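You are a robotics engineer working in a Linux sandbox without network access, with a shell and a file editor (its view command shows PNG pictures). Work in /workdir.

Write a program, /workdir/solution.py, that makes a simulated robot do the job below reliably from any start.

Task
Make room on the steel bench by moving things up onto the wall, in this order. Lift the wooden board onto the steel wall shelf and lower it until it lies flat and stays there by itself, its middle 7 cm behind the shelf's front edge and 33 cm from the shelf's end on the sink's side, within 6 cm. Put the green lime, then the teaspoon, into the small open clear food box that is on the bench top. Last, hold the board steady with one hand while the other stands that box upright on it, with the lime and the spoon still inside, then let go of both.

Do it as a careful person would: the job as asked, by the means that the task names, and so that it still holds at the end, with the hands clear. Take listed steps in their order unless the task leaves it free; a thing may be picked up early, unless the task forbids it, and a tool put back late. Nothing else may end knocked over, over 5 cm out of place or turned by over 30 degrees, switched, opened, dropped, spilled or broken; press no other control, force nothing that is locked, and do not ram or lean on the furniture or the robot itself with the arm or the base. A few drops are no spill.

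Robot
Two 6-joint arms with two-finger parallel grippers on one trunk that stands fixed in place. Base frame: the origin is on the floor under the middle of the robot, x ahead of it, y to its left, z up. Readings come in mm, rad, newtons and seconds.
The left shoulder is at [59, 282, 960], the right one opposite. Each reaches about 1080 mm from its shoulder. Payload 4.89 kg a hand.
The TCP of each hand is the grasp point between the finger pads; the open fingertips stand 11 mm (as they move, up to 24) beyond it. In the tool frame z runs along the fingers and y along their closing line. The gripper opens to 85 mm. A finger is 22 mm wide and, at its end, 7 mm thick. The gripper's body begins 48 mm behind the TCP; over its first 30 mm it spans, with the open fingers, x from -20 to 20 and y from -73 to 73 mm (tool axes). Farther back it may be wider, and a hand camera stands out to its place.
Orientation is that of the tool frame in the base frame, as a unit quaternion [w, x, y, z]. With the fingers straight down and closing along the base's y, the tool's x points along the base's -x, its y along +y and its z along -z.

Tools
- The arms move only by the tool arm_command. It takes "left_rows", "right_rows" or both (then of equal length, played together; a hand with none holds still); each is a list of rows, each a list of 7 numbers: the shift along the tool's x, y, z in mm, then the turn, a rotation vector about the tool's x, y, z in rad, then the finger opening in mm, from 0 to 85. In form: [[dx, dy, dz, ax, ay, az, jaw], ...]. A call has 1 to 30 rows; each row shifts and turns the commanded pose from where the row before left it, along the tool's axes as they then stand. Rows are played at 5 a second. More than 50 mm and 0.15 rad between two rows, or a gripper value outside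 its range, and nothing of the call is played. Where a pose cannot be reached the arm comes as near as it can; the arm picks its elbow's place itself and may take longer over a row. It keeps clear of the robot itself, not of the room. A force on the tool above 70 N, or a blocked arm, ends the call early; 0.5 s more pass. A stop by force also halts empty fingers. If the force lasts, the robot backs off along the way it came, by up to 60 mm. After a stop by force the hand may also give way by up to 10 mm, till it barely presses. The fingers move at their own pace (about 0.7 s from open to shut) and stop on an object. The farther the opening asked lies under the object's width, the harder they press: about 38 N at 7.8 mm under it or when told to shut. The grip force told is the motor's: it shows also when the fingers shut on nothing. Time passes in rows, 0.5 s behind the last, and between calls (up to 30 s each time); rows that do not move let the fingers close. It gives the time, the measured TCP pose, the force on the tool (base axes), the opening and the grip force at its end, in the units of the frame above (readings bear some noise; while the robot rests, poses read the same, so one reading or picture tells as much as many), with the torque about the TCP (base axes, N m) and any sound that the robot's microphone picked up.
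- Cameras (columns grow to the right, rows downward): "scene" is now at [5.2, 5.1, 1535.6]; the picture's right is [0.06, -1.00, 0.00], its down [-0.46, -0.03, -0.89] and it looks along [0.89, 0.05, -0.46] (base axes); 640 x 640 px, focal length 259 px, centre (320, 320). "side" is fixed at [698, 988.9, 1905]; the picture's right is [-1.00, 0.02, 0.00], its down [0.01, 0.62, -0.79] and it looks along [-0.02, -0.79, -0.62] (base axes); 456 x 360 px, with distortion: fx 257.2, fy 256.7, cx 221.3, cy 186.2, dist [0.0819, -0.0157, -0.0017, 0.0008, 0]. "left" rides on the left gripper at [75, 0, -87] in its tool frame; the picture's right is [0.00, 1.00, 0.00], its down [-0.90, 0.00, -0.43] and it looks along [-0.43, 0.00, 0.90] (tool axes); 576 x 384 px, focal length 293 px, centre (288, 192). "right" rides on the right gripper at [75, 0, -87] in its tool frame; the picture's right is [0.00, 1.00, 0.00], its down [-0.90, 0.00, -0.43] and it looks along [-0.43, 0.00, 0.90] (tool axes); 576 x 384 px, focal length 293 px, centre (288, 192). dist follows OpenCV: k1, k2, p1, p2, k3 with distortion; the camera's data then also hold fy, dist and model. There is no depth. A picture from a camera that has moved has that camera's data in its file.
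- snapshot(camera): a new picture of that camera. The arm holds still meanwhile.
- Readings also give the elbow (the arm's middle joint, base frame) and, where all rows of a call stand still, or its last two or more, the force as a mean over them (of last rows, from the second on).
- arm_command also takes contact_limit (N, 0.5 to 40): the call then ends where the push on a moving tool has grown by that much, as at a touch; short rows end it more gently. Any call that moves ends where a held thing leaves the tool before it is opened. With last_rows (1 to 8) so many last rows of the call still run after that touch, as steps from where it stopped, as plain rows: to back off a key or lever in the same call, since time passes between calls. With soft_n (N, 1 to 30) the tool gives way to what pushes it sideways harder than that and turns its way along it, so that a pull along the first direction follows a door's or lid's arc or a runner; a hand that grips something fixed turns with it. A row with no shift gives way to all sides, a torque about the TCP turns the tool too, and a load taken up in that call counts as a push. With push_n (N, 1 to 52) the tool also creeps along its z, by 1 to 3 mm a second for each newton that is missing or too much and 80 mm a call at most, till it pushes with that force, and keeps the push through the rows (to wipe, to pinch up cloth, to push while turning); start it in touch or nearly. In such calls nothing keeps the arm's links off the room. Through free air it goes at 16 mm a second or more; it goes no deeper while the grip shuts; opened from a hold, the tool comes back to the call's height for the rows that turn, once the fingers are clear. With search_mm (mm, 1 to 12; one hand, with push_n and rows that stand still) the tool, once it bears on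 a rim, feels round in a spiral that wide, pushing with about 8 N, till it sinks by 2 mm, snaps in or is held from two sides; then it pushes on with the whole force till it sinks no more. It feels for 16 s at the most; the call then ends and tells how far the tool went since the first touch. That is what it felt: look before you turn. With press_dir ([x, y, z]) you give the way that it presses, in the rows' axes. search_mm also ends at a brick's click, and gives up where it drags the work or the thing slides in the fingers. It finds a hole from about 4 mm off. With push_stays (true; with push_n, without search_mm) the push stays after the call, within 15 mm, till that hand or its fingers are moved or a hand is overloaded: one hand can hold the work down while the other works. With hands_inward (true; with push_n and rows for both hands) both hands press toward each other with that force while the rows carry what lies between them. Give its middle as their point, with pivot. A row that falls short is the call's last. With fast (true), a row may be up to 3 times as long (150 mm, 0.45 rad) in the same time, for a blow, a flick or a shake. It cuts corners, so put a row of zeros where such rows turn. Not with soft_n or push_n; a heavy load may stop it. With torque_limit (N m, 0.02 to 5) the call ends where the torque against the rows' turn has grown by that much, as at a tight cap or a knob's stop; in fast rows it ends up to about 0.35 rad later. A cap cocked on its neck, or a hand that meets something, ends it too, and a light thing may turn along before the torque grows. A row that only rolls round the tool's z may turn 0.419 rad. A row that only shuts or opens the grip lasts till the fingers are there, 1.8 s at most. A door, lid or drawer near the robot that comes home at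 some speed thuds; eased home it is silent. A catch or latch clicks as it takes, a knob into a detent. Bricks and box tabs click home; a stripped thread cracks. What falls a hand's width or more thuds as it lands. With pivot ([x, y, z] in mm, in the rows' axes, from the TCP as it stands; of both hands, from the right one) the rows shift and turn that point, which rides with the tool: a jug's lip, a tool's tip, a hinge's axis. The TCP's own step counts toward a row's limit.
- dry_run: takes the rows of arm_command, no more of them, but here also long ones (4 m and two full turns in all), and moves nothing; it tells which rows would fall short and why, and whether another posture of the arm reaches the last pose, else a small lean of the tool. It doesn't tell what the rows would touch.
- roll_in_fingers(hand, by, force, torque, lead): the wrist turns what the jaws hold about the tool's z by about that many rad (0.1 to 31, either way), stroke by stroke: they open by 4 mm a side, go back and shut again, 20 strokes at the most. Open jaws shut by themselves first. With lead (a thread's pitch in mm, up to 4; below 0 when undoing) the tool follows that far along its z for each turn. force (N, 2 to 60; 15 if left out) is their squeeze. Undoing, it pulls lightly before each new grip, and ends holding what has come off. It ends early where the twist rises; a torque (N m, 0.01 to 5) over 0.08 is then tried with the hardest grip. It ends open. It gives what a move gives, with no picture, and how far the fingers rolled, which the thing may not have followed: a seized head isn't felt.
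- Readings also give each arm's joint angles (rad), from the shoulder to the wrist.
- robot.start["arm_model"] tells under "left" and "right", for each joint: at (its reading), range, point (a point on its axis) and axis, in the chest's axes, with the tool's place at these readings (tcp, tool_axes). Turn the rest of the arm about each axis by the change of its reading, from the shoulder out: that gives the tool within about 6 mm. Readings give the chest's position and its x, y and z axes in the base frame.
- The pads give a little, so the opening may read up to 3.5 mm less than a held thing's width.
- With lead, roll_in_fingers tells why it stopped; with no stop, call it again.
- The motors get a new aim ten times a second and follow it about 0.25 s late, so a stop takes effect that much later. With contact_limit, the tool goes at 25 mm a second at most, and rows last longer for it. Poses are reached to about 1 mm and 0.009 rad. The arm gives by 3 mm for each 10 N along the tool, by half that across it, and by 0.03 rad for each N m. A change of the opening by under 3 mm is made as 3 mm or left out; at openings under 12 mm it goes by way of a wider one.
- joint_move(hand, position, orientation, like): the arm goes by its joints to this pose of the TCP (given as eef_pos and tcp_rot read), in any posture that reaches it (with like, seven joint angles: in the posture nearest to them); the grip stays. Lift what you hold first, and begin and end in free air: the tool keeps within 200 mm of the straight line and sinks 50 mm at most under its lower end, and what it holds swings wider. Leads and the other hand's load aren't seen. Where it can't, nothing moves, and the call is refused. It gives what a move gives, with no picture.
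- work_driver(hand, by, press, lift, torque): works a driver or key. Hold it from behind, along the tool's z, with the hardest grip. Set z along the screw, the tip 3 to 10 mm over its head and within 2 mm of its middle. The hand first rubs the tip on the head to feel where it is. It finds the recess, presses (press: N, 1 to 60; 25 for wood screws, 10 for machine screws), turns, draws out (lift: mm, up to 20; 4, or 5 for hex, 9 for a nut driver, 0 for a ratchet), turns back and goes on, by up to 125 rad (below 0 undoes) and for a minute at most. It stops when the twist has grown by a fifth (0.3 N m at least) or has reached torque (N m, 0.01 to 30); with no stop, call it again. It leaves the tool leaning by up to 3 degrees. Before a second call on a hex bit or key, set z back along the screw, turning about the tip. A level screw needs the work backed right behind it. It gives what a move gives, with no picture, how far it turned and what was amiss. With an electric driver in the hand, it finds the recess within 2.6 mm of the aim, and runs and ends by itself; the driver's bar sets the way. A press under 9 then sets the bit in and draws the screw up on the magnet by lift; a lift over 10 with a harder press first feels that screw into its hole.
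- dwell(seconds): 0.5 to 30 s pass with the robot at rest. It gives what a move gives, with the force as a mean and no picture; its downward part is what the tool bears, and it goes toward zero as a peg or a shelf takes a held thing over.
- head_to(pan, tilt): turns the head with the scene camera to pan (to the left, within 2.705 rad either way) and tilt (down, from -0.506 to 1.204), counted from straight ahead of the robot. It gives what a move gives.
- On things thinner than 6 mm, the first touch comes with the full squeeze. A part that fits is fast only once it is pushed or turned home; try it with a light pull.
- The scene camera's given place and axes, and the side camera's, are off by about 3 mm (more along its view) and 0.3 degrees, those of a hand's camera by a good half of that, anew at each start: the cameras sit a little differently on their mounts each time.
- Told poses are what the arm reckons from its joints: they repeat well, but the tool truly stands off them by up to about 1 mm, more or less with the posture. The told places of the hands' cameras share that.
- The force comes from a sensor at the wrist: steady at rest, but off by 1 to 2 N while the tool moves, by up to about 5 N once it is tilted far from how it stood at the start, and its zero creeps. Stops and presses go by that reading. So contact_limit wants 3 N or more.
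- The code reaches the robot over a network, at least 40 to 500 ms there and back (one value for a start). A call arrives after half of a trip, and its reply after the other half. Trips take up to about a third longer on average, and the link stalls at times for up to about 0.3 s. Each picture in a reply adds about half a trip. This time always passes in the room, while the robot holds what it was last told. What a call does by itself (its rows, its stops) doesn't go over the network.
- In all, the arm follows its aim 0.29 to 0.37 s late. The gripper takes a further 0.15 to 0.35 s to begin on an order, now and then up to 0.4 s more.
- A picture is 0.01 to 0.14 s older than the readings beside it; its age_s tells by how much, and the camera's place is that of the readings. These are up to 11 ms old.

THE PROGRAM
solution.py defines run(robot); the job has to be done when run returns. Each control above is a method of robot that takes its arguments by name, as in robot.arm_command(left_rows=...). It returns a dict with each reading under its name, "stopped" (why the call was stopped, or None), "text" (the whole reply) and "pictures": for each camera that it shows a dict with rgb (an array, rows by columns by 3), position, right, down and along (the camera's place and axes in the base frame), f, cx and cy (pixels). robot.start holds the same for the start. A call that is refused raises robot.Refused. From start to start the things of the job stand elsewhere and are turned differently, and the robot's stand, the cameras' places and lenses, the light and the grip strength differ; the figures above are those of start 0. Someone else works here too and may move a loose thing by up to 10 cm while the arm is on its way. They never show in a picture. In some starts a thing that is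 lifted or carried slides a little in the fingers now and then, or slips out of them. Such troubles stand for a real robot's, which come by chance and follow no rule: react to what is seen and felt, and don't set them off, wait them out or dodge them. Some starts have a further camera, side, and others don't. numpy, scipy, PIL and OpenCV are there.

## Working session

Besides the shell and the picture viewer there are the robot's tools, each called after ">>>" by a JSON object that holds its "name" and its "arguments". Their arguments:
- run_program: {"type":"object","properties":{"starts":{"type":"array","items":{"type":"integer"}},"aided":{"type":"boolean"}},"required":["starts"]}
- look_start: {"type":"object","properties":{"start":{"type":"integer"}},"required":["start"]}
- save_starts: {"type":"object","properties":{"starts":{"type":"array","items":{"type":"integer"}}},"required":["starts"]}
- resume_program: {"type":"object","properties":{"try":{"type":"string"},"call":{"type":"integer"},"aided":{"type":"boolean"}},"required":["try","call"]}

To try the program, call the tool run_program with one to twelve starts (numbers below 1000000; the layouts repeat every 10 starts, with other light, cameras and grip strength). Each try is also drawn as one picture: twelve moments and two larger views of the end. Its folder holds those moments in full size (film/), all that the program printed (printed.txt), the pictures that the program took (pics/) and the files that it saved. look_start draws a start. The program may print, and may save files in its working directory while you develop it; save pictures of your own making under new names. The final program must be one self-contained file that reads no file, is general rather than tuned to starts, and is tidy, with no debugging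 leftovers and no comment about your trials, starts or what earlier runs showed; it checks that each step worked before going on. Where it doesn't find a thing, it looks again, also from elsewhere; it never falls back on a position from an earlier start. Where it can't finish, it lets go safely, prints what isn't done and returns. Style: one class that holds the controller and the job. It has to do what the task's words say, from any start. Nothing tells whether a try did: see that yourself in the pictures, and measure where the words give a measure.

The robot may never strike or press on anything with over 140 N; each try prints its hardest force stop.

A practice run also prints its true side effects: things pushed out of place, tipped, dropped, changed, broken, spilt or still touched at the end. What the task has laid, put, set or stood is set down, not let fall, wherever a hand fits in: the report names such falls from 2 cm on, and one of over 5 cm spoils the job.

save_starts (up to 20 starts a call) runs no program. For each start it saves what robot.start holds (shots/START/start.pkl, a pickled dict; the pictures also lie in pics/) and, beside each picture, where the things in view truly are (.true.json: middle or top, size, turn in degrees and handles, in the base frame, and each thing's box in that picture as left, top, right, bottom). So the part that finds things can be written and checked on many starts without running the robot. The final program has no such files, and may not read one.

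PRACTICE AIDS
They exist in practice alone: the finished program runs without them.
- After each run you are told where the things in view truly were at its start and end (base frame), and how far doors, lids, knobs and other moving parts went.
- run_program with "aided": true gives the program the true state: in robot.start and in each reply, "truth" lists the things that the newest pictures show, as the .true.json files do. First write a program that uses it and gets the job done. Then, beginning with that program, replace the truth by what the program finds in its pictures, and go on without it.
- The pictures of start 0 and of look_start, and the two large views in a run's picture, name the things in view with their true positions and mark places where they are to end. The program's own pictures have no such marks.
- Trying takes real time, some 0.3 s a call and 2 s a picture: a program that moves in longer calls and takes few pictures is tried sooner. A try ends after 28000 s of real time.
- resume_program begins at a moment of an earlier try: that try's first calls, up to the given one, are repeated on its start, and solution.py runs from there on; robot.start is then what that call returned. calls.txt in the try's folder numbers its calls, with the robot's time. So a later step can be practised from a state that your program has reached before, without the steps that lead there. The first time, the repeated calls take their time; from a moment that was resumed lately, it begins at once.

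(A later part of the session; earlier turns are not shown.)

```bash
cd /workdir && cat src/b_grips.py src/bb_vision.py
```

```text
# ---------------------------------------------------------------- grips: tool poses in a thing's frame, with costs

SPREAD = {"board": 52.0, "lime": OPEN, "spoon": 34.0, "box": 30.0}  # the opening to take a thing with
LOOSE = {"board": 52.0, "lime": 58.0, "spoon": 18.0, "box": 22.0}  # the opening to leave it with
WIDTHS = {"board": (17, 27), "lime": (36, 62), "spoon": (1.5, 26), "box": (3, 14)}  # as read while it is held
GENTLE = 7.0  # N; a squeeze that holds the lime
TIP = 0.62  # how far the board is tipped up for the second hand
EASY = 170.0  # the most that a comfortable plan costs
GIVE = {"lime": 0.0, "spoon": 16.0}  # how far a finger may push a thing in the box aside
ABOVE = shift(z=90)  # from where a thing on the bench is approached
CLOSE_ABOVE = shift(z=45)  # from where it gets a last look
BEHIND = shift(z=-65)  # from where an edge of the board is approached, in the tool's frame


def pinches(along, skew, roll, edge):
    """Pinches on the board's faces, over its front edge or its left one."""
    start = shift(-BOARD[0] / 2, along) if edge == "front" else shift(along, BOARD[1] / 2) @ turn(2, -np.pi / 2)
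    return start @ turn(2, skew) @ shift(31 - 11 * np.abs(np.tan(skew)), 0, BOARD[2] / 2) @ LEVEL @ turn(2, roll)


def front_grips():
    along, skew, roll = choices(np.arange(-90, 31, 15), np.arange(-0.75, 0.76, 0.125), (0, np.pi))
    return pinches(along, skew, roll, "front"), 0.3 * np.abs(along + 70) + 25 * skew ** 2


def side_grips(middle):
    along, skew, roll = choices((-30, -15, 0, 10), np.arange(0.1, 0.91, 0.1), (0, np.pi))
    return pinches(middle + along, skew, roll, "left"), 0.3 * np.abs(along) + 25 * np.abs(skew - 0.5)


def lime_grips():
    yaw, lean = choices((-0.25, 0, 0.25, np.pi - 0.25, np.pi, np.pi + 0.25), (-0.6, -0.3, 0, 0.3, 0.6))
    grips = shift(z=29) @ turn(2, yaw) @ turn(1, lean) @ DOWN
    return grips, 30 * np.abs(np.sin(yaw)) + 25 * np.abs(lean)


def spoon_grips():
    """By the neck, the fingertips just over the bench."""
    along, lean, roll, yaw = choices((-8, 8), np.arange(-0.6, 0.61, 0.15), (-0.2, 0, 0.2), (0, np.pi))
    grips = turn(0, roll) @ turn(1, lean) @ turn(2, yaw) @ DOWN
    tips = carried(grips, [(x, y, reach_of_tips(SPREAD["spoon"])) for x in (-11, 11) for y in (-22, 22)])
    grips = shift(along, 0, 1 - tips[..., 2].min(-1)) @ grips
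    grips[:, :2, 3] -= tips[..., :2].mean(-2)
    return grips, 40 * np.abs(lean + 0.1) + 150 * np.abs(roll) + 0.5 * np.abs(along - 8)


def box_grips():
    """On a long wall, one finger inside: the pads slant as the wall does, and the hand leans along it."""
    wall, along, lean, roll = choices((0, np.pi), (-36, -18, 0, 18, 36), np.arange(-1.2, 1.21, 0.15), (0, np.pi))
    grips = turn(2, wall) @ shift(along, BOX[1] / 2 - 3, BOX[2] - 2) @ turn(0, -0.15) @ turn(1, lean) \
        @ turn(2, roll) @ DOWN
    blind = carried(grips, [CAMERA])[:, 0, 2] < BOX[2] + 40
    return grips, 0.3 * np.abs(along + 15 * np.sin(-lean)) + 15 * np.abs(lean) + 70 * blind


# ---------------------------------------------------------------- pictures

def project(picture, points):
    """The columns, rows and depths of points."""
    offset = points - picture["position"]
    depth = offset @ picture["along"]
    scale = picture["f"] / np.maximum(depth, 1)
    return (picture["cx"] - 0.5 + scale * (offset @ picture["right"]),
            picture["cy"] - 0.5 + scale * (offset @ picture["down"]), depth)


def rays_through(picture, mask):
    """Unit vectors from the camera through the pixels of a mask."""
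    rays = picture["f"] * picture["along"] + np.outer(columns + 0.5 - picture["cx"], picture["right"]) \
        + np.outer(rows + 0.5 - picture["cy"], picture["down"])
    return rays / np.linalg.norm(rays, axis=1, keepdims=True)


def sampled(image, columns, rows):
    return cv2.remap(image.astype("f4"), columns.astype("f4"), rows.astype("f4"), cv2.INTER_LINEAR)


def grown(mask, radius):
    disk = cv2.getStructuringElement(cv2.MORPH_ELLIPSE, (2 * int(radius) + 1,) * 2)
    return cv2.dilate(mask.astype("u1"), disk) > 0


def unhidden(picture, balls):
    """A mask of the pixels that the balls don't cover."""
    mask = np.zeros(picture["rgb"].shape[:2], np.uint8)
    mask[2:-12, 2:-2] = 1
    around = np.array(list(itertools.product((-1, 0, 1), repeat=3)))
    around = around / np.maximum(np.linalg.norm(around, axis=1, keepdims=True), 1)
    for *centre, radius in balls:
        columns, rows, depths = project(picture, centre + (1.1 * radius + 4) * around)
        if depths.min() > 5:
            cv2.fillConvexPoly(mask, cv2.convexHull(np.c_[columns, rows].astype(np.int32)), 0)
    return mask > 0


def analysed(picture, balls):
    """A picture with its log brightness and masks: free of the robot, the board, the lime, free of strong colour."""
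    free = unhidden(picture, balls)
    levels = np.log(cv2.blur(picture["rgb"].astype("f4"), (3, 3)) + 8)
    red, blue = levels[..., 0] - levels[..., 1], levels[..., 2] - levels[..., 1]
    grey = (np.abs(red) < 0.14) & (np.abs(blue + 0.12) < 0.2)
    red, blue = red - np.median(red[grey]), blue - np.median(blue[grey])
    wood = (red > 0.09) & (blue < -0.6 * red) & (blue > -2.2 * red)
    green = (blue < -0.22) & (red < -0.03 - 0.06 * blue)
    return dict(picture, free=free, light=np.log(picture["rgb"].mean(-1, dtype="f4") + 10),
                board=ndimage.binary_fill_holes(wood) & free, lime=ndimage.binary_fill_holes(green) & free,
                plain=free & ~grown((np.hypot(red, blue) > 0.2) & ~wood, 2))


# ---------------------------------------------------------------- finding the board and the lime by their colours

def passes_by(name, pose, picture, rays):
    """How far rays pass outside the board's or the lime's outline; below zero they hit it."""
    half = (BOARD if name == "board" else LIME) / 2
    origin = (picture["position"] - pose[:3, 3]) @ pose[:3, :3] - (0, 0, half[2])
    rays = rays @ pose[:3, :3]
    if name == "board":
        normals = np.cross(rays[:, None], np.eye(3))
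        return ((np.abs(normals @ origin) - np.abs(normals) @ half) / (np.linalg.norm(normals, axis=-1) + 1e-9)).max(-1)
    rays = rays / half
    return half[1] * (np.linalg.norm(np.cross(rays, origin / half), axis=-1) / np.linalg.norm(rays, axis=-1) - 1)


def blob_poses(name, pictures, height):
    """Rough poses for the largest patches of a thing's colour, were it lying at this height."""
    size = BOARD if name == "board" else LIME
    found = []
    for picture in pictures:
        _, labels, stats, _ = cv2.connectedComponentsWithStats(picture[name].astype("u1"))
        for label in 1 + np.argsort(-stats[1:, cv2.CC_STAT_AREA])[:3]:
            rays = rays_through(picture, labels == label)
            lengths = (height + size[2] / 2 - picture["position"][2]) / rays[:, 2]
            if len(rays) > 25 and 0 < lengths.min() and lengths.max() < 1600:
                points = (picture["position"] + lengths[:, None] * rays)[:, :2]
                middle, (a, b), angle = cv2.minAreaRect(points.astype("f4"))
                yaw = wrapped(np.radians(angle) + np.pi / 2 * (b > a), np.pi)
                found.append((abs(np.log((a * b + 1) / (size[0] * size[1]))), posed([*middle, height, yaw])))
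    return [pose for misfit, pose in sorted(found, key=lambda pair: pair[0])[:4] if misfit < 1.6]


def fit_outline(name, pictures, start, doubt):
    """The pose near start in which a thing's outline best fits its colour's, and how well it then covers that.

    doubt is how far off the start's height may be.
    """
    def trust(picture):
        return 1 / (1.5 + 0.004 * np.linalg.norm(picture["position"] - start[:3, 3]))

    def misfits(state):
        return np.concatenate([(state - first) / (40, 40, 40, 0.3)] + [
            trust(picture) * passes_by(name, posed(state), picture, rays) for picture, rays in near])

    outlines = []
    for picture in pictures:
        rays = rays_through(picture, picture[name] & grown(~picture[name], 1) & ~grown(~picture["free"], 2))
        outlines.append((picture, rays[::1 + len(rays) // 200]))
    state = first = state_of(start)[:4]
    free = np.array([ROOM, ROOM, doubt, np.pi])
    for reach in (60, 20, 6):
        near = [(picture, rays[np.abs(passes_by(name, posed(state), picture, rays)) < reach])
                for picture, rays in outlines]
        state = optimize.least_squares(misfits, state, bounds=(first - free, first + free), loss="cauchy",
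                                       f_scale=reach / 12, x_scale=(1, 1, 1, 0.01), max_nfev=20).x
    both = either = 0
    for picture in pictures:
        grid = np.zeros_like(picture["free"])
        grid[::3, ::3] = picture["free"][::3, ::3]
        rays = rays_through(picture, grid)
        passes = np.where(rays @ (state[:3] - picture["position"]) > 0, passes_by(name, posed(state), picture, rays), ROOM)
        both += (picture[name][grid] & (passes < 0)).sum()
        either += (picture[name][grid] & (passes < 40) | (passes < 0)).sum()
    return posed(state), both / (either + 3)


# ---------------------------------------------------------------- finding flat outlines by their edges

def slopes(image):
    return [cv2.Sobel(image, cv2.CV_32F, 1 - axis, axis) / 8 for axis in (0, 1)]


def edges_of(x, y, faint):
    """From slopes: how clear each edge is, from 0 to 1, times the cosine and the sine of twice its angle, and 1."""
    return np.dstack([x * x - y * y, 2 * x * y, x * x + y * y]) / (x * x + y * y + np.float32(faint ** 2))[..., None]


def plane_grid(half, cell):
    columns, rows = np.ceil(np.array(half) / cell).astype(int)
    y, x = cell * np.mgrid[-rows:rows + 1, -columns:columns + 1]
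    return np.stack([x, y, 0 * x], -1)


def edges_in_plane(pictures, frame, half, cell, faint):
    """The mean of the pictures' edges over a rectangle in a frame's x-y plane, weighted by how well they show it."""
    points = carried(frame, plane_grid(half, cell))
    layers, weights = np.zeros(points.shape, "f4"), np.zeros(points.shape[:2] + (1,), "f4")
    for picture in pictures:
        columns, rows, depths = project(picture, points)
        height = abs((picture["position"] - frame[:3, 3]) @ frame[:3, 2]) + 1
        blur = np.clip(0.4 * cell * picture["f"] / max(np.abs(depths).min(), height), 0.5, 4)
        seen = (sampled(picture["plain"], columns, rows) > 0.99) & (depths > 30)
        pixel = np.abs(depths) * np.linalg.norm(points - picture["position"], axis=-1) / (picture["f"] * height)
        weight = (~grown(~seen, 1) / (1 + (pixel / (1.2 * cell)) ** 4))[..., None]
        if weight.max() < 0.02:
            continue
        light = sampled(cv2.GaussianBlur(picture["light"], None, blur), columns, rows)
        sharp = [slope - ndimage.median_filter(slope, footprint=RING) for slope in slopes(light)]
        layers += weight * edges_of(*sharp, faint)
        weights += weight
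    return layers / np.maximum(weights, 0.2)


def outline_distance(name, points):
    """The signed distance of points from the middle of a flat outline's edges."""
    x, y, _ = np.moveaxis(points, -1, 0)
    if name == "box":
        return outside_rim(points) + BOX_FLANGE / 2
    if name == "spoon":
        handle = np.hypot(x - np.clip(x, -66, 30), y) - np.interp(x, (-66, 30), (3.5, 1.5))
        return np.minimum(handle, 13 * (np.hypot((x - 48) / 21, y / 13) - 1))
    half = OUTLINES[name][0][:2] / 2
    return block_distance(points[..., :2], -half, half)


def best_match(name, pictures, frame, half, yaws, cell, allowed=None):
    """The pose in a frame's x-y plane, up to half off its origin, in which an outline best fits, and its score."""
    size, width, faint, glitter = OUTLINES[name]
    reach = np.abs(carried(turn(2, yaws), size * np.array([(1, 1, 0), (1, -1, 0)]))).max((0, 1))[:2] / 2 + 6 * width
    layers = edges_in_plane(pictures, frame, reach + half, cell, faint)
    scores = []
    for yaw in yaws:
        distance = outline_distance(name, plane_grid(reach, cell) @ turn(2, yaw)[:3, :3]).astype("f4")
        on = np.exp(-0.5 * (distance / width) ** 2)
        beside = np.exp(-0.5 * (distance / width - 3.8) ** 2)
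        kernel = edges_of(*slopes(distance), 0.1 * cell) * (on - 0.5 * beside)[..., None]
        kernel[..., 2] = glitter * (distance < width / 2) - (0.3 + glitter / 2) * beside
        scores.append(cv2.matchTemplate(layers, kernel / on.sum(), cv2.TM_CCORR))
    scores = np.array(scores)
    places = cell * (np.moveaxis(np.indices(scores.shape[1:])[::-1], 0, -1) - (np.array(scores.shape[:0:-1]) - 1) / 2)
    if allowed is not None:
        scores[:, ~allowed(carried(frame, np.dstack([places, 0 * scores[0]])))] = -1
    k, row, column = np.unravel_index(scores.argmax(), scores.shape)
    return frame @ shift(*places[row, column]) @ turn(2, yaws[k]), scores.max()


OUTLINES = {"box": (np.r_[BOX[:2], 0], 2.8, 0.025, 0), "spoon": (np.r_[SPOON[:2], 0], 3.0, 0.07, 1.0),
            "bench": (np.r_[BENCH, 0], 3.0, 0.15, 0), "shelf": (np.array([SHELF[1], SHELF_LIP, 0]), 3.0, 0.05, 0)}
RING = np.zeros((9, 9), bool)
RING[::4, ::4] = True


def find_shelf(picture, bench):
    """The shelf's frame or None, from its front lip in a head picture. Its length tells how far off it is."""
    upright = turn(2, np.pi / 2) @ turn(0, np.pi / 2)
    lip, score = best_match("shelf", [picture], bench @ shift(z=450) @ upright, (400, 200), np.zeros(1), 3)
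    along = np.arange(-SHELF[1] / 2 - 120, SHELF[1] / 2 + 121, 2)
    level = -edges_in_plane([picture], lip, (along[-1], SHELF_LIP / 2 + 6), 2, 0.04)[..., 0].mean(0)
    steps = ndimage.gaussian_filter1d(np.clip(level, 0, 0.2), 6, order=1)
    start, end = along[steps[:120].argmax()], along[steps[-120:].argmin() - 120]
    corner = picture["position"] + ((lip @ shift(start))[:3, 3] - picture["position"]) * SHELF[1] / (end - start)
    found = score > 0.25 and min(steps[:120].max(), -steps[-120:].min()) > 0.004
    return shift(*(corner - bench[:3, 3] + (0, 0, SHELF_LIP / 2))) @ bench, (score, steps[:120].max()*100, -steps[-120:].min()*100)


# ---------------------------------------------------------------- mapping whatever else stands on the bench

def map_clutter(pictures, bench, places):
    """The cells of the map that hold something other than the things at these places.

    Such a cell shows as dark, speckled or coloured in nearly all pictures, and no better cell accounts for that.
    """
    cells = MAP_CORNER + CELL * np.indices(MAP_CELLS).reshape(3, -1, MAP_CELLS[2]).transpose(1, 2, 0)
    points = carried(bench, cells)
    hits, misses, pixels = [], 0, []
    for picture in pictures:
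        light = np.where(picture["free"], cv2.GaussianBlur(picture["light"], None, 0.8), 0)
        dark = cv2.morphologyEx(light, cv2.MORPH_BLACKHAT, np.ones((45, 45))) > 0.55
        busy = ~grown(~grown((dark | ~picture["plain"]) & picture["free"], 7), 4)
        columns, rows, depths = project(picture, points)
        shown = (sampled(picture["free"], columns, rows) > 0.99) & (depths > 60)
        hits.append(shown & (sampled(busy, columns, rows) > 0.5))
        misses += shown & ~hits[-1]
        pixels.append(np.where(shown, rows // 6 * 200 + columns // 6, 0).astype(int))
    seen = np.sum(hits, 0)
    merit = np.where((seen >= 3) & (misses <= 0.2 * seen), seen - 3 * misses, 0)
    wins = 0
    for hit, pixel in zip(hits, pixels):
        best = np.zeros(pixel.max() + 1, int)
        np.maximum.at(best, pixel[hit], merit[hit])
        wins += hit & (merit >= best[pixel] - 1)
    filled = (merit > 0) & (wins >= 0.5 * seen)
    for name, pose in places.items():
        filled &= thing_distance(name, carried(inv(pose), points)) > 35
    return filled.reshape(MAP_CELLS), seen.reshape(MAP_CELLS)+9, misses.reshape(MAP_CELLS), busy
```

```bash
cd /workdir && cat src/c_control.py src/d_look.py
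```

```text
class Job:
    """The controller of both arms, and the job. A step that goes wrong raises RuntimeError."""

    def __init__(self, robot):
        self.robot, self.reading = robot, robot.start
        self.aim = {hand: self.pose(hand) for hand in HANDS}  # the commanded poses
        self.jaw = {hand: OPEN for hand in HANDS}
        self.held = {}  # for a hand that holds a thing: its name, and the tool's pose in its frame
        self.place = {}  # the poses of the things of the job, as last seen or left
        self.contents = {}  # the poses, in the box's frame, of the things that are in it
        self.shelf = np.eye(4)  # on the shelf's top at the front corner toward the sink, x toward the wall
        self.bench = None  # the bench top's front corner toward the sink, in the shelf's frame
        self.clutter = None  # for each cell of the map, how far the nearest of the other things is
        x, _, z = self.aim["right"][:3, 3]
        self.blocks = [((x + 90, -ROOM, 0), (ROOM, ROOM, ROOM)), ((250, -ROOM, 0), (ROOM, ROOM, z - 90))]

    # ------------------------------------------------------------ readings

    def pose(self, hand):
        pose = shift(*self.reading[hand + "_eef_pos"])
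        pose[:3, :3] = Rotation.from_quat(np.roll(self.reading[hand + "_tcp_rot"], -1)).as_matrix()
        return pose

    def joints(self, hand):
        return np.delete(self.reading[hand + "_joint angles"], 2)

    def flipped(self, hand):
        return self.joints(hand)[4] < 0

    def width(self, hand):
        return self.reading[hand + "_gripper_width"]

    def squeeze(self, hand):
        return self.reading[hand + "_grasp_force"]

    def force(self, hand):
        return np.array(self.reading[hand + "_wrist_force"])

    def holders(self, name):
        return {hand: grip for hand, (thing, grip) in self.held.items() if thing == name}

    # ------------------------------------------------------------ room to move

    def surroundings(self, balls, skip=None):
        """The gaps between balls and each block of furniture, the clutter and each thing of the job."""
        points = balls[..., :3]
        local = carried(inv(self.shelf), points)
        away = [block_distance(local, *block) for block in self.blocks]
        away += [thing_distance(name, carried(inv(pose), points))
                 for name, pose in self.place.items() if name != skip]
        away += [thing_distance(name, carried(inv(self.place["box"] @ pose), points)) + GIVE[name]
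                 for name, pose in self.contents.items() if skip not in (name, "box")]
        if self.clutter is not None:
            cells = np.moveaxis(local - self.bench - MAP_CORNER, -1, 0) / CELL
            away.append(ndimage.map_coordinates(self.clutter, cells, order=1, mode="nearest"))
        return [(each - balls[..., 3]).min(-1) for each in away]

    def gaps(self, joints, jaw=None, name=None, poses=None, idle=None):
        """All gaps that matter with hands at these joint angles, the named thing moving along at these poses.

        The other arm counts as it stands or, when it is empty, at the idle joint angles.
        """
        possible = np.all([usable(angles) for angles in joints.values()], 0)
        arms = {hand: arm_balls(hand, angles[possible], jaw or self.jaw[hand]) for hand, angles in joints.items()}
        for hand in set(HANDS) - set(joints):
            arms[hand] = arm_balls(hand, self.joints(hand) if idle is None or hand in self.held else idle, OPEN)
        gaps = [ball_gap(*arms.values()) - ARMS_APART]
        for hand, angles in joints.items():
            trunk, fore, heel, wrist, fingers = (arms[hand][:, part] for part in (TRUNK, FORE, HEEL, HAND, FINGERS))
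            tool = np.concatenate([wrist, fingers], 1)
            gaps += [15 + 150 * np.minimum(angles - JOINT_LOW, JOINT_HIGH - angles)[possible].min(-1),
                     ball_gap(tool, np.concatenate([trunk, fore], 1)) - 10, ball_gap(heel, trunk) - 10,
                     body_gap(arms[hand][:, 5:]) - 10]
            gaps += self.surroundings(fingers, name) + self.surroundings(arms[hand][:, :FINGERS.start], name)
        if poses is not None:
            load = carried(poses[possible], thing_balls(name))
            gaps += self.surroundings(load, name) + [body_gap(load)]
            gaps += [ball_gap(load, arms[hand][..., :HAND.start if hand in joints else None, :]) for hand in HANDS]
        result = np.full(possible.shape + (len(gaps),), -np.inf)
        result[possible] = np.stack(gaps, -1)
        return result

    def strain(self, joints, jaw, name=None):
        """How cramped hands are at these joint angles: 0 with room all round, endless where they can't be."""
        gaps = self.gaps(joints, jaw, name, idle=REST)
        return np.where(gaps.min(-1) > NEAR, (np.clip(FAR - gaps, 0, FAR) ** 2).sum(-1) / FAR, np.inf)

    # ------------------------------------------------------------ moves

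    def play(self, ways, **options):
        """Lead hands through equally long lists of poses; tells whether they came to the end."""
        for first in range(0, max(map(len, ways.values())), 30):
            rows = {}
            for hand, way in ways.items():
                poses = np.array([self.aim[hand], *way[first:first + 30]])
                steps = inv(poses[:-1]) @ poses[1:]
                twists = Rotation.from_matrix(steps[:, :3, :3]).as_rotvec()
                rows[hand + "_rows"] = np.c_[steps[:, :3, 3], twists, np.full(len(steps), self.jaw[hand])].tolist()
                self.aim[hand] = poses[-1]
            self.reading = self.robot.arm_command(**rows, **options)
            errors = {hand: mismatch(self.aim[hand], self.pose(hand), 150) for hand in ways}
            short = self.reading["stopped"] or max(errors.values()) > 25
            for hand in ways:
                if short or (errors[hand] > 4 and hand not in self.held):
                    self.aim[hand] = self.pose(hand)
            if short:
                return False
        return True

    def lead(self, poses_at, pace, **options):
        """Start and end a move gently. poses_at gives the hands' poses at parts of it, from 0 to 1."""
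        longest = max(mismatch(way[:-1], way[1:], 330).max() for way in poses_at(np.linspace(0, 1, 41)).values())
        part = np.linspace(0, 1, int(60 * longest / pace) + 3)[1:]
        return self.play(poses_at(part * part * (3 - 2 * part)), **options)

    def glide(self, hand, pose, pace=25, **options):
        start = self.aim[hand]
        return self.lead(lambda part: {hand: between(start, pose, part)}, pace, **options)

    def set_jaw(self, hand, opening):
        if opening != self.jaw[hand]:
            self.jaw[hand] = opening
            self.play({hand: [self.aim[hand]] * 6})

    def travel(self, hand, goal):
        """Take an empty hand round whatever is in the way to these joint angles."""
        for _ in range(3):
            if np.abs(self.joints(hand) - goal).max() < 0.02:
                return
            way = find_way(self.joints(hand), goal, lambda angles: self.gaps({hand: angles}).min(-1),
                           JOINT_SCALE, JOINT_LOW, JOINT_HIGH)
            if way is None:
                break
            if all(self.swing(hand, a, b) for a, b in zip(way, way[1:])):
                return
        raise RuntimeError(f"the {hand} arm found no way")

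    def swing(self, hand, start, end):
        """Move an arm along a straight line of joint angles; tells whether it got there."""
        def by_rows(a, b):
            if not np.array_equal(a, b):
                self.lead(lambda part: {hand: tool_pose(hand, a + part[:, None] * (b - a))}, 45)
            return np.abs(self.joints(hand) - b).max() < 0.15

        line = np.linspace(start, end, 200)
        straight = line[np.abs(line[:, 4]) < STRAIGHT]
        if len(straight) < 2:
            return by_rows(start, end)
        if not by_rows(start, straight[0]):
            return False
        pose = tool_pose(hand, straight[-1])
        self.reading = self.robot.joint_move(
            hand=hand, position=pose[:3, 3].tolist(), like=np.insert(straight[-1], 2, 0).tolist(),
            orientation=np.roll(Rotation.from_matrix(pose[:3, :3]).as_quat(), 1).tolist())
        self.aim[hand] = self.pose(hand) if self.reading["stopped"] else pose
        return np.abs(self.joints(hand) - straight[-1]).max() < 0.15 and by_rows(straight[-1], end)

    def reach(self, hand, pose, flipped):
        self.travel(hand, joints_for(hand, pose, flipped))
        self.glide(hand, pose)

    def move_held(self, name, poses_at, pace, **options):
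        """Move a held thing through the poses that poses_at gives at parts of the move."""
        grips = self.holders(name)
        arrived = self.lead(lambda part: {hand: poses_at(part) @ grips[hand] for hand in grips}, pace, **options)
        self.place[name] = next(self.aim[hand] @ inv(grips[hand]) for hand in grips)
        return arrived

    def shove(self, name, pose, pace=15, **options):
        start = self.place[name]
        return self.move_held(name, lambda part: between(start, pose, part), pace, **options)

    def carry(self, name, goal, tilt=(0, 0)):
        """Carry a held thing round whatever is in the way; tilt bounds the rise of its long axis."""
        grips = self.holders(name)

        def room_at(states):
            poses = posed(states)
            joints = {hand: joints_for(hand, poses @ grips[hand], self.flipped(hand)) for hand in grips}
            return self.gaps(joints, 22, name, poses).min(-1)

        start, end = state_of(self.place[name]), state_of(goal)
        end[3] = start[3] + wrapped(end[3] - start[3])
        low, high = [-ROOM] * 4 + [tilt[0]], [ROOM] * 4 + [tilt[1]]
        for yaw in (end[3], end[3] - 2 * np.pi * np.sign(end[3] - start[3])):
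            way = find_way(start, np.r_[end[:3], yaw, end[4]], room_at, np.array([1, 1, 1, 300, 300]), low, high)
            if way is not None:
                break
        else:
            raise RuntimeError(f"there is no way to carry the {name}")
        for a, b in zip(way, way[1:]):
            if not self.move_held(name, lambda part: posed(a + part[:, None] * (b - a)), 30):
                raise RuntimeError(f"the {name} was not carried all the way")

    # ------------------------------------------------------------ looking

    def snap(self, camera):
        """A new picture, with a mask of the pixels that the arms leave free."""
        picture = self.robot.snapshot(camera=camera)["pictures"][camera]
        arms = [arm_balls(hand, self.joints(hand), np.clip(self.width(hand), 0, OPEN)) for hand in HANDS]
        return dict(picture, free=unhidden(picture, np.vstack(arms)))

    def head_view(self, point):
        x, y, z = point - HEAD
        self.reading = self.robot.head_to(pan=np.arctan2(y, x), tilt=np.clip(np.arctan2(-z, np.hypot(x, y)), -0.4, 1.1))
        return self.snap("scene")

    def hand_view(self, point, distance, lean=0.1, yaw=0.0):
        """A list with a picture of a point from above, looking toward yaw by lean; empty if no hand gets there."""
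        turned, leaning, farther = choices(np.arange(-1.5, 1.6, 0.25), (-0.3, -0.15, 0, 0.15, 0.3, 0.5), (0.8, 1, 1.2))
        poses = shift(*point) @ turn(2, yaw + turned) @ turn(1, -lean - leaning) @ DOWN \
            @ shift(*(-CAMERA - np.outer(farther * distance, SIGHT)).T)
        costs = 30 * np.abs(turned) + 80 * np.abs(leaning) + 80 * np.abs(farther - 1)
        totals = np.array([costs + self.strain({hand: joints_for(hand, poses)}, OPEN) + 500 * (hand in self.held)
                           - 0.05 * SIDE[hand] * poses[:, 1, 3] for hand in HANDS])
        which, best = np.unravel_index(totals.argmin(), totals.shape)
        if totals[which, best] > 150:
            return []
        hand = HANDS[which]
        self.rest(OTHER[hand])
        self.set_jaw(hand, OPEN)
        try:
            self.travel(hand, joints_for(hand, poses[best]))
        except RuntimeError:
            return []
        return [self.snap(hand)]

    def on_bench(self, x, y, z=0.0):
        """The pose at this depth behind the bench's front edge, this far along the shelf and this high."""
        return self.shelf @ shift(self.bench[0] + x, y, self.bench[2] + z)

    def sweep(self, depth=130):
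        """Pictures from above, all along the bench."""
        return [picture for y in np.linspace(0, SHELF[1], 5)
                for picture in self.hand_view(self.on_bench(depth, y)[:3, 3], 390)]

    def furnish(self):
        """Set the blocks that stand for the wall, the shelf, its brackets and load, and the bench."""
        depth, length = SHELF
        self.blocks = [((depth - 10, -ROOM, -ROOM), (ROOM, ROOM, ROOM)),
                       ((0, 0, -SHELF_LIP), (depth, length, 0)),
                       ((0.4 * depth, 0, -0.6 * depth), (depth, length, 0)),
                       ((20, GOAL[1] + 290, 0), (depth, length, 130)),
                       ((self.bench[0], -ROOM, -ROOM), (ROOM, ROOM, self.bench[2]))]

    def survey(self):
        """Find the furniture, the things of the job and whatever else stands on the bench."""
        self.rest(*HANDS)
        for y, z in ((0, 1150), (-250, 1250), (250, 1250), (0, 900)):
            pictures = [self.head_view(np.array([700, y, z]))]
            shelf, board = self.find_shelf(pictures[0]), self.find_board(pictures)
            if shelf is not None and board is not None:
                break
        else:
            raise RuntimeError("the shelf or the board isn't to be seen")
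        self.shelf, self.bench = shelf, self.find_bench(pictures, shelf, board)
        self.furnish()
        self.blocks += [((-60, -ROOM, -ROOM), (ROOM, ROOM, 0)),
                        ((self.bench[0] + 40, -ROOM, -ROOM), (ROOM, ROOM, self.bench[2] + 120))]
        pictures += self.sweep()
        for y, yaw in ((950, -0.5), (900, 0), (850, 0.6), (550, 0.3), (450, -0.4), (100, 0.3), (0, -0.3)):
            pictures += self.hand_view(self.on_bench(350, y, 170)[:3, 3], 450, 0.85, yaw)
        self.place["board"] = self.find_board(pictures, board)
        self.bench = self.find_bench(pictures, shelf, self.place["board"])
        for name in ("box", "lime", "spoon"):
            self.locate(name, pictures)
        self.clutter = self.map_clutter(pictures)
        self.furnish()

    def see(self, name, pictures, near=None):
        """Take a thing's place from the pictures, if they show it; with near, only about that pose."""
        pose = self.find_board(pictures, near) if name == "board" else self.find(name, pictures, near)
        if pose is not None:
            self.place[name] = pose
        return pose is not None

    def locate(self, name, pictures=()):
        """Find a thing on the bench: in these pictures, else from above its last place, else anywhere."""
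        if pictures and self.see(name, pictures):
            return
        last = self.place.get(name)
        if last is not None:
            pictures = self.hand_view(last[:3, 3], 300) + self.hand_view(last[:3, 3], 330, 0.3, 0.6)
            if pictures and self.see(name, pictures, last):
                return
        for depth in (130, 330, 60):
            if self.see(name, self.sweep(depth) + [self.head_view(self.on_bench(250, SHELF[1] / 2)[:3, 3])]):
                return
        raise RuntimeError(f"the {name} isn't to be seen on the bench")

    def see_board(self, hand=None):
        """Look at the board from the head and, if given, from a hand as it stands."""
        last = self.place["board"]
        pictures = [self.head_view(last[:3, 3])] + ([self.snap(hand)] if hand else [])
        if not self.see("board", pictures, last) and not self.see("board", pictures):
            raise RuntimeError("the board isn't to be seen")

    def see_inside(self, name, hand):
        """Whether the lime or the spoon is in the box, seen from this hand or else from right above."""
        for look in (lambda: [self.snap(hand)], lambda: self.hand_view(self.place["box"][:3, 3], 260),
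                     lambda: self.hand_view(self.place["box"][:3, 3], 260, 0.1, 1.0)):
            pictures = look()
            if pictures and self.see("box", pictures, self.place["box"]):
                pose = self.find_inside(name, pictures)
                if pose is not None:
                    self.contents[name] = inv(self.place["box"]) @ pose
                    self.place.pop(name, None)
                    return True
        return False
```

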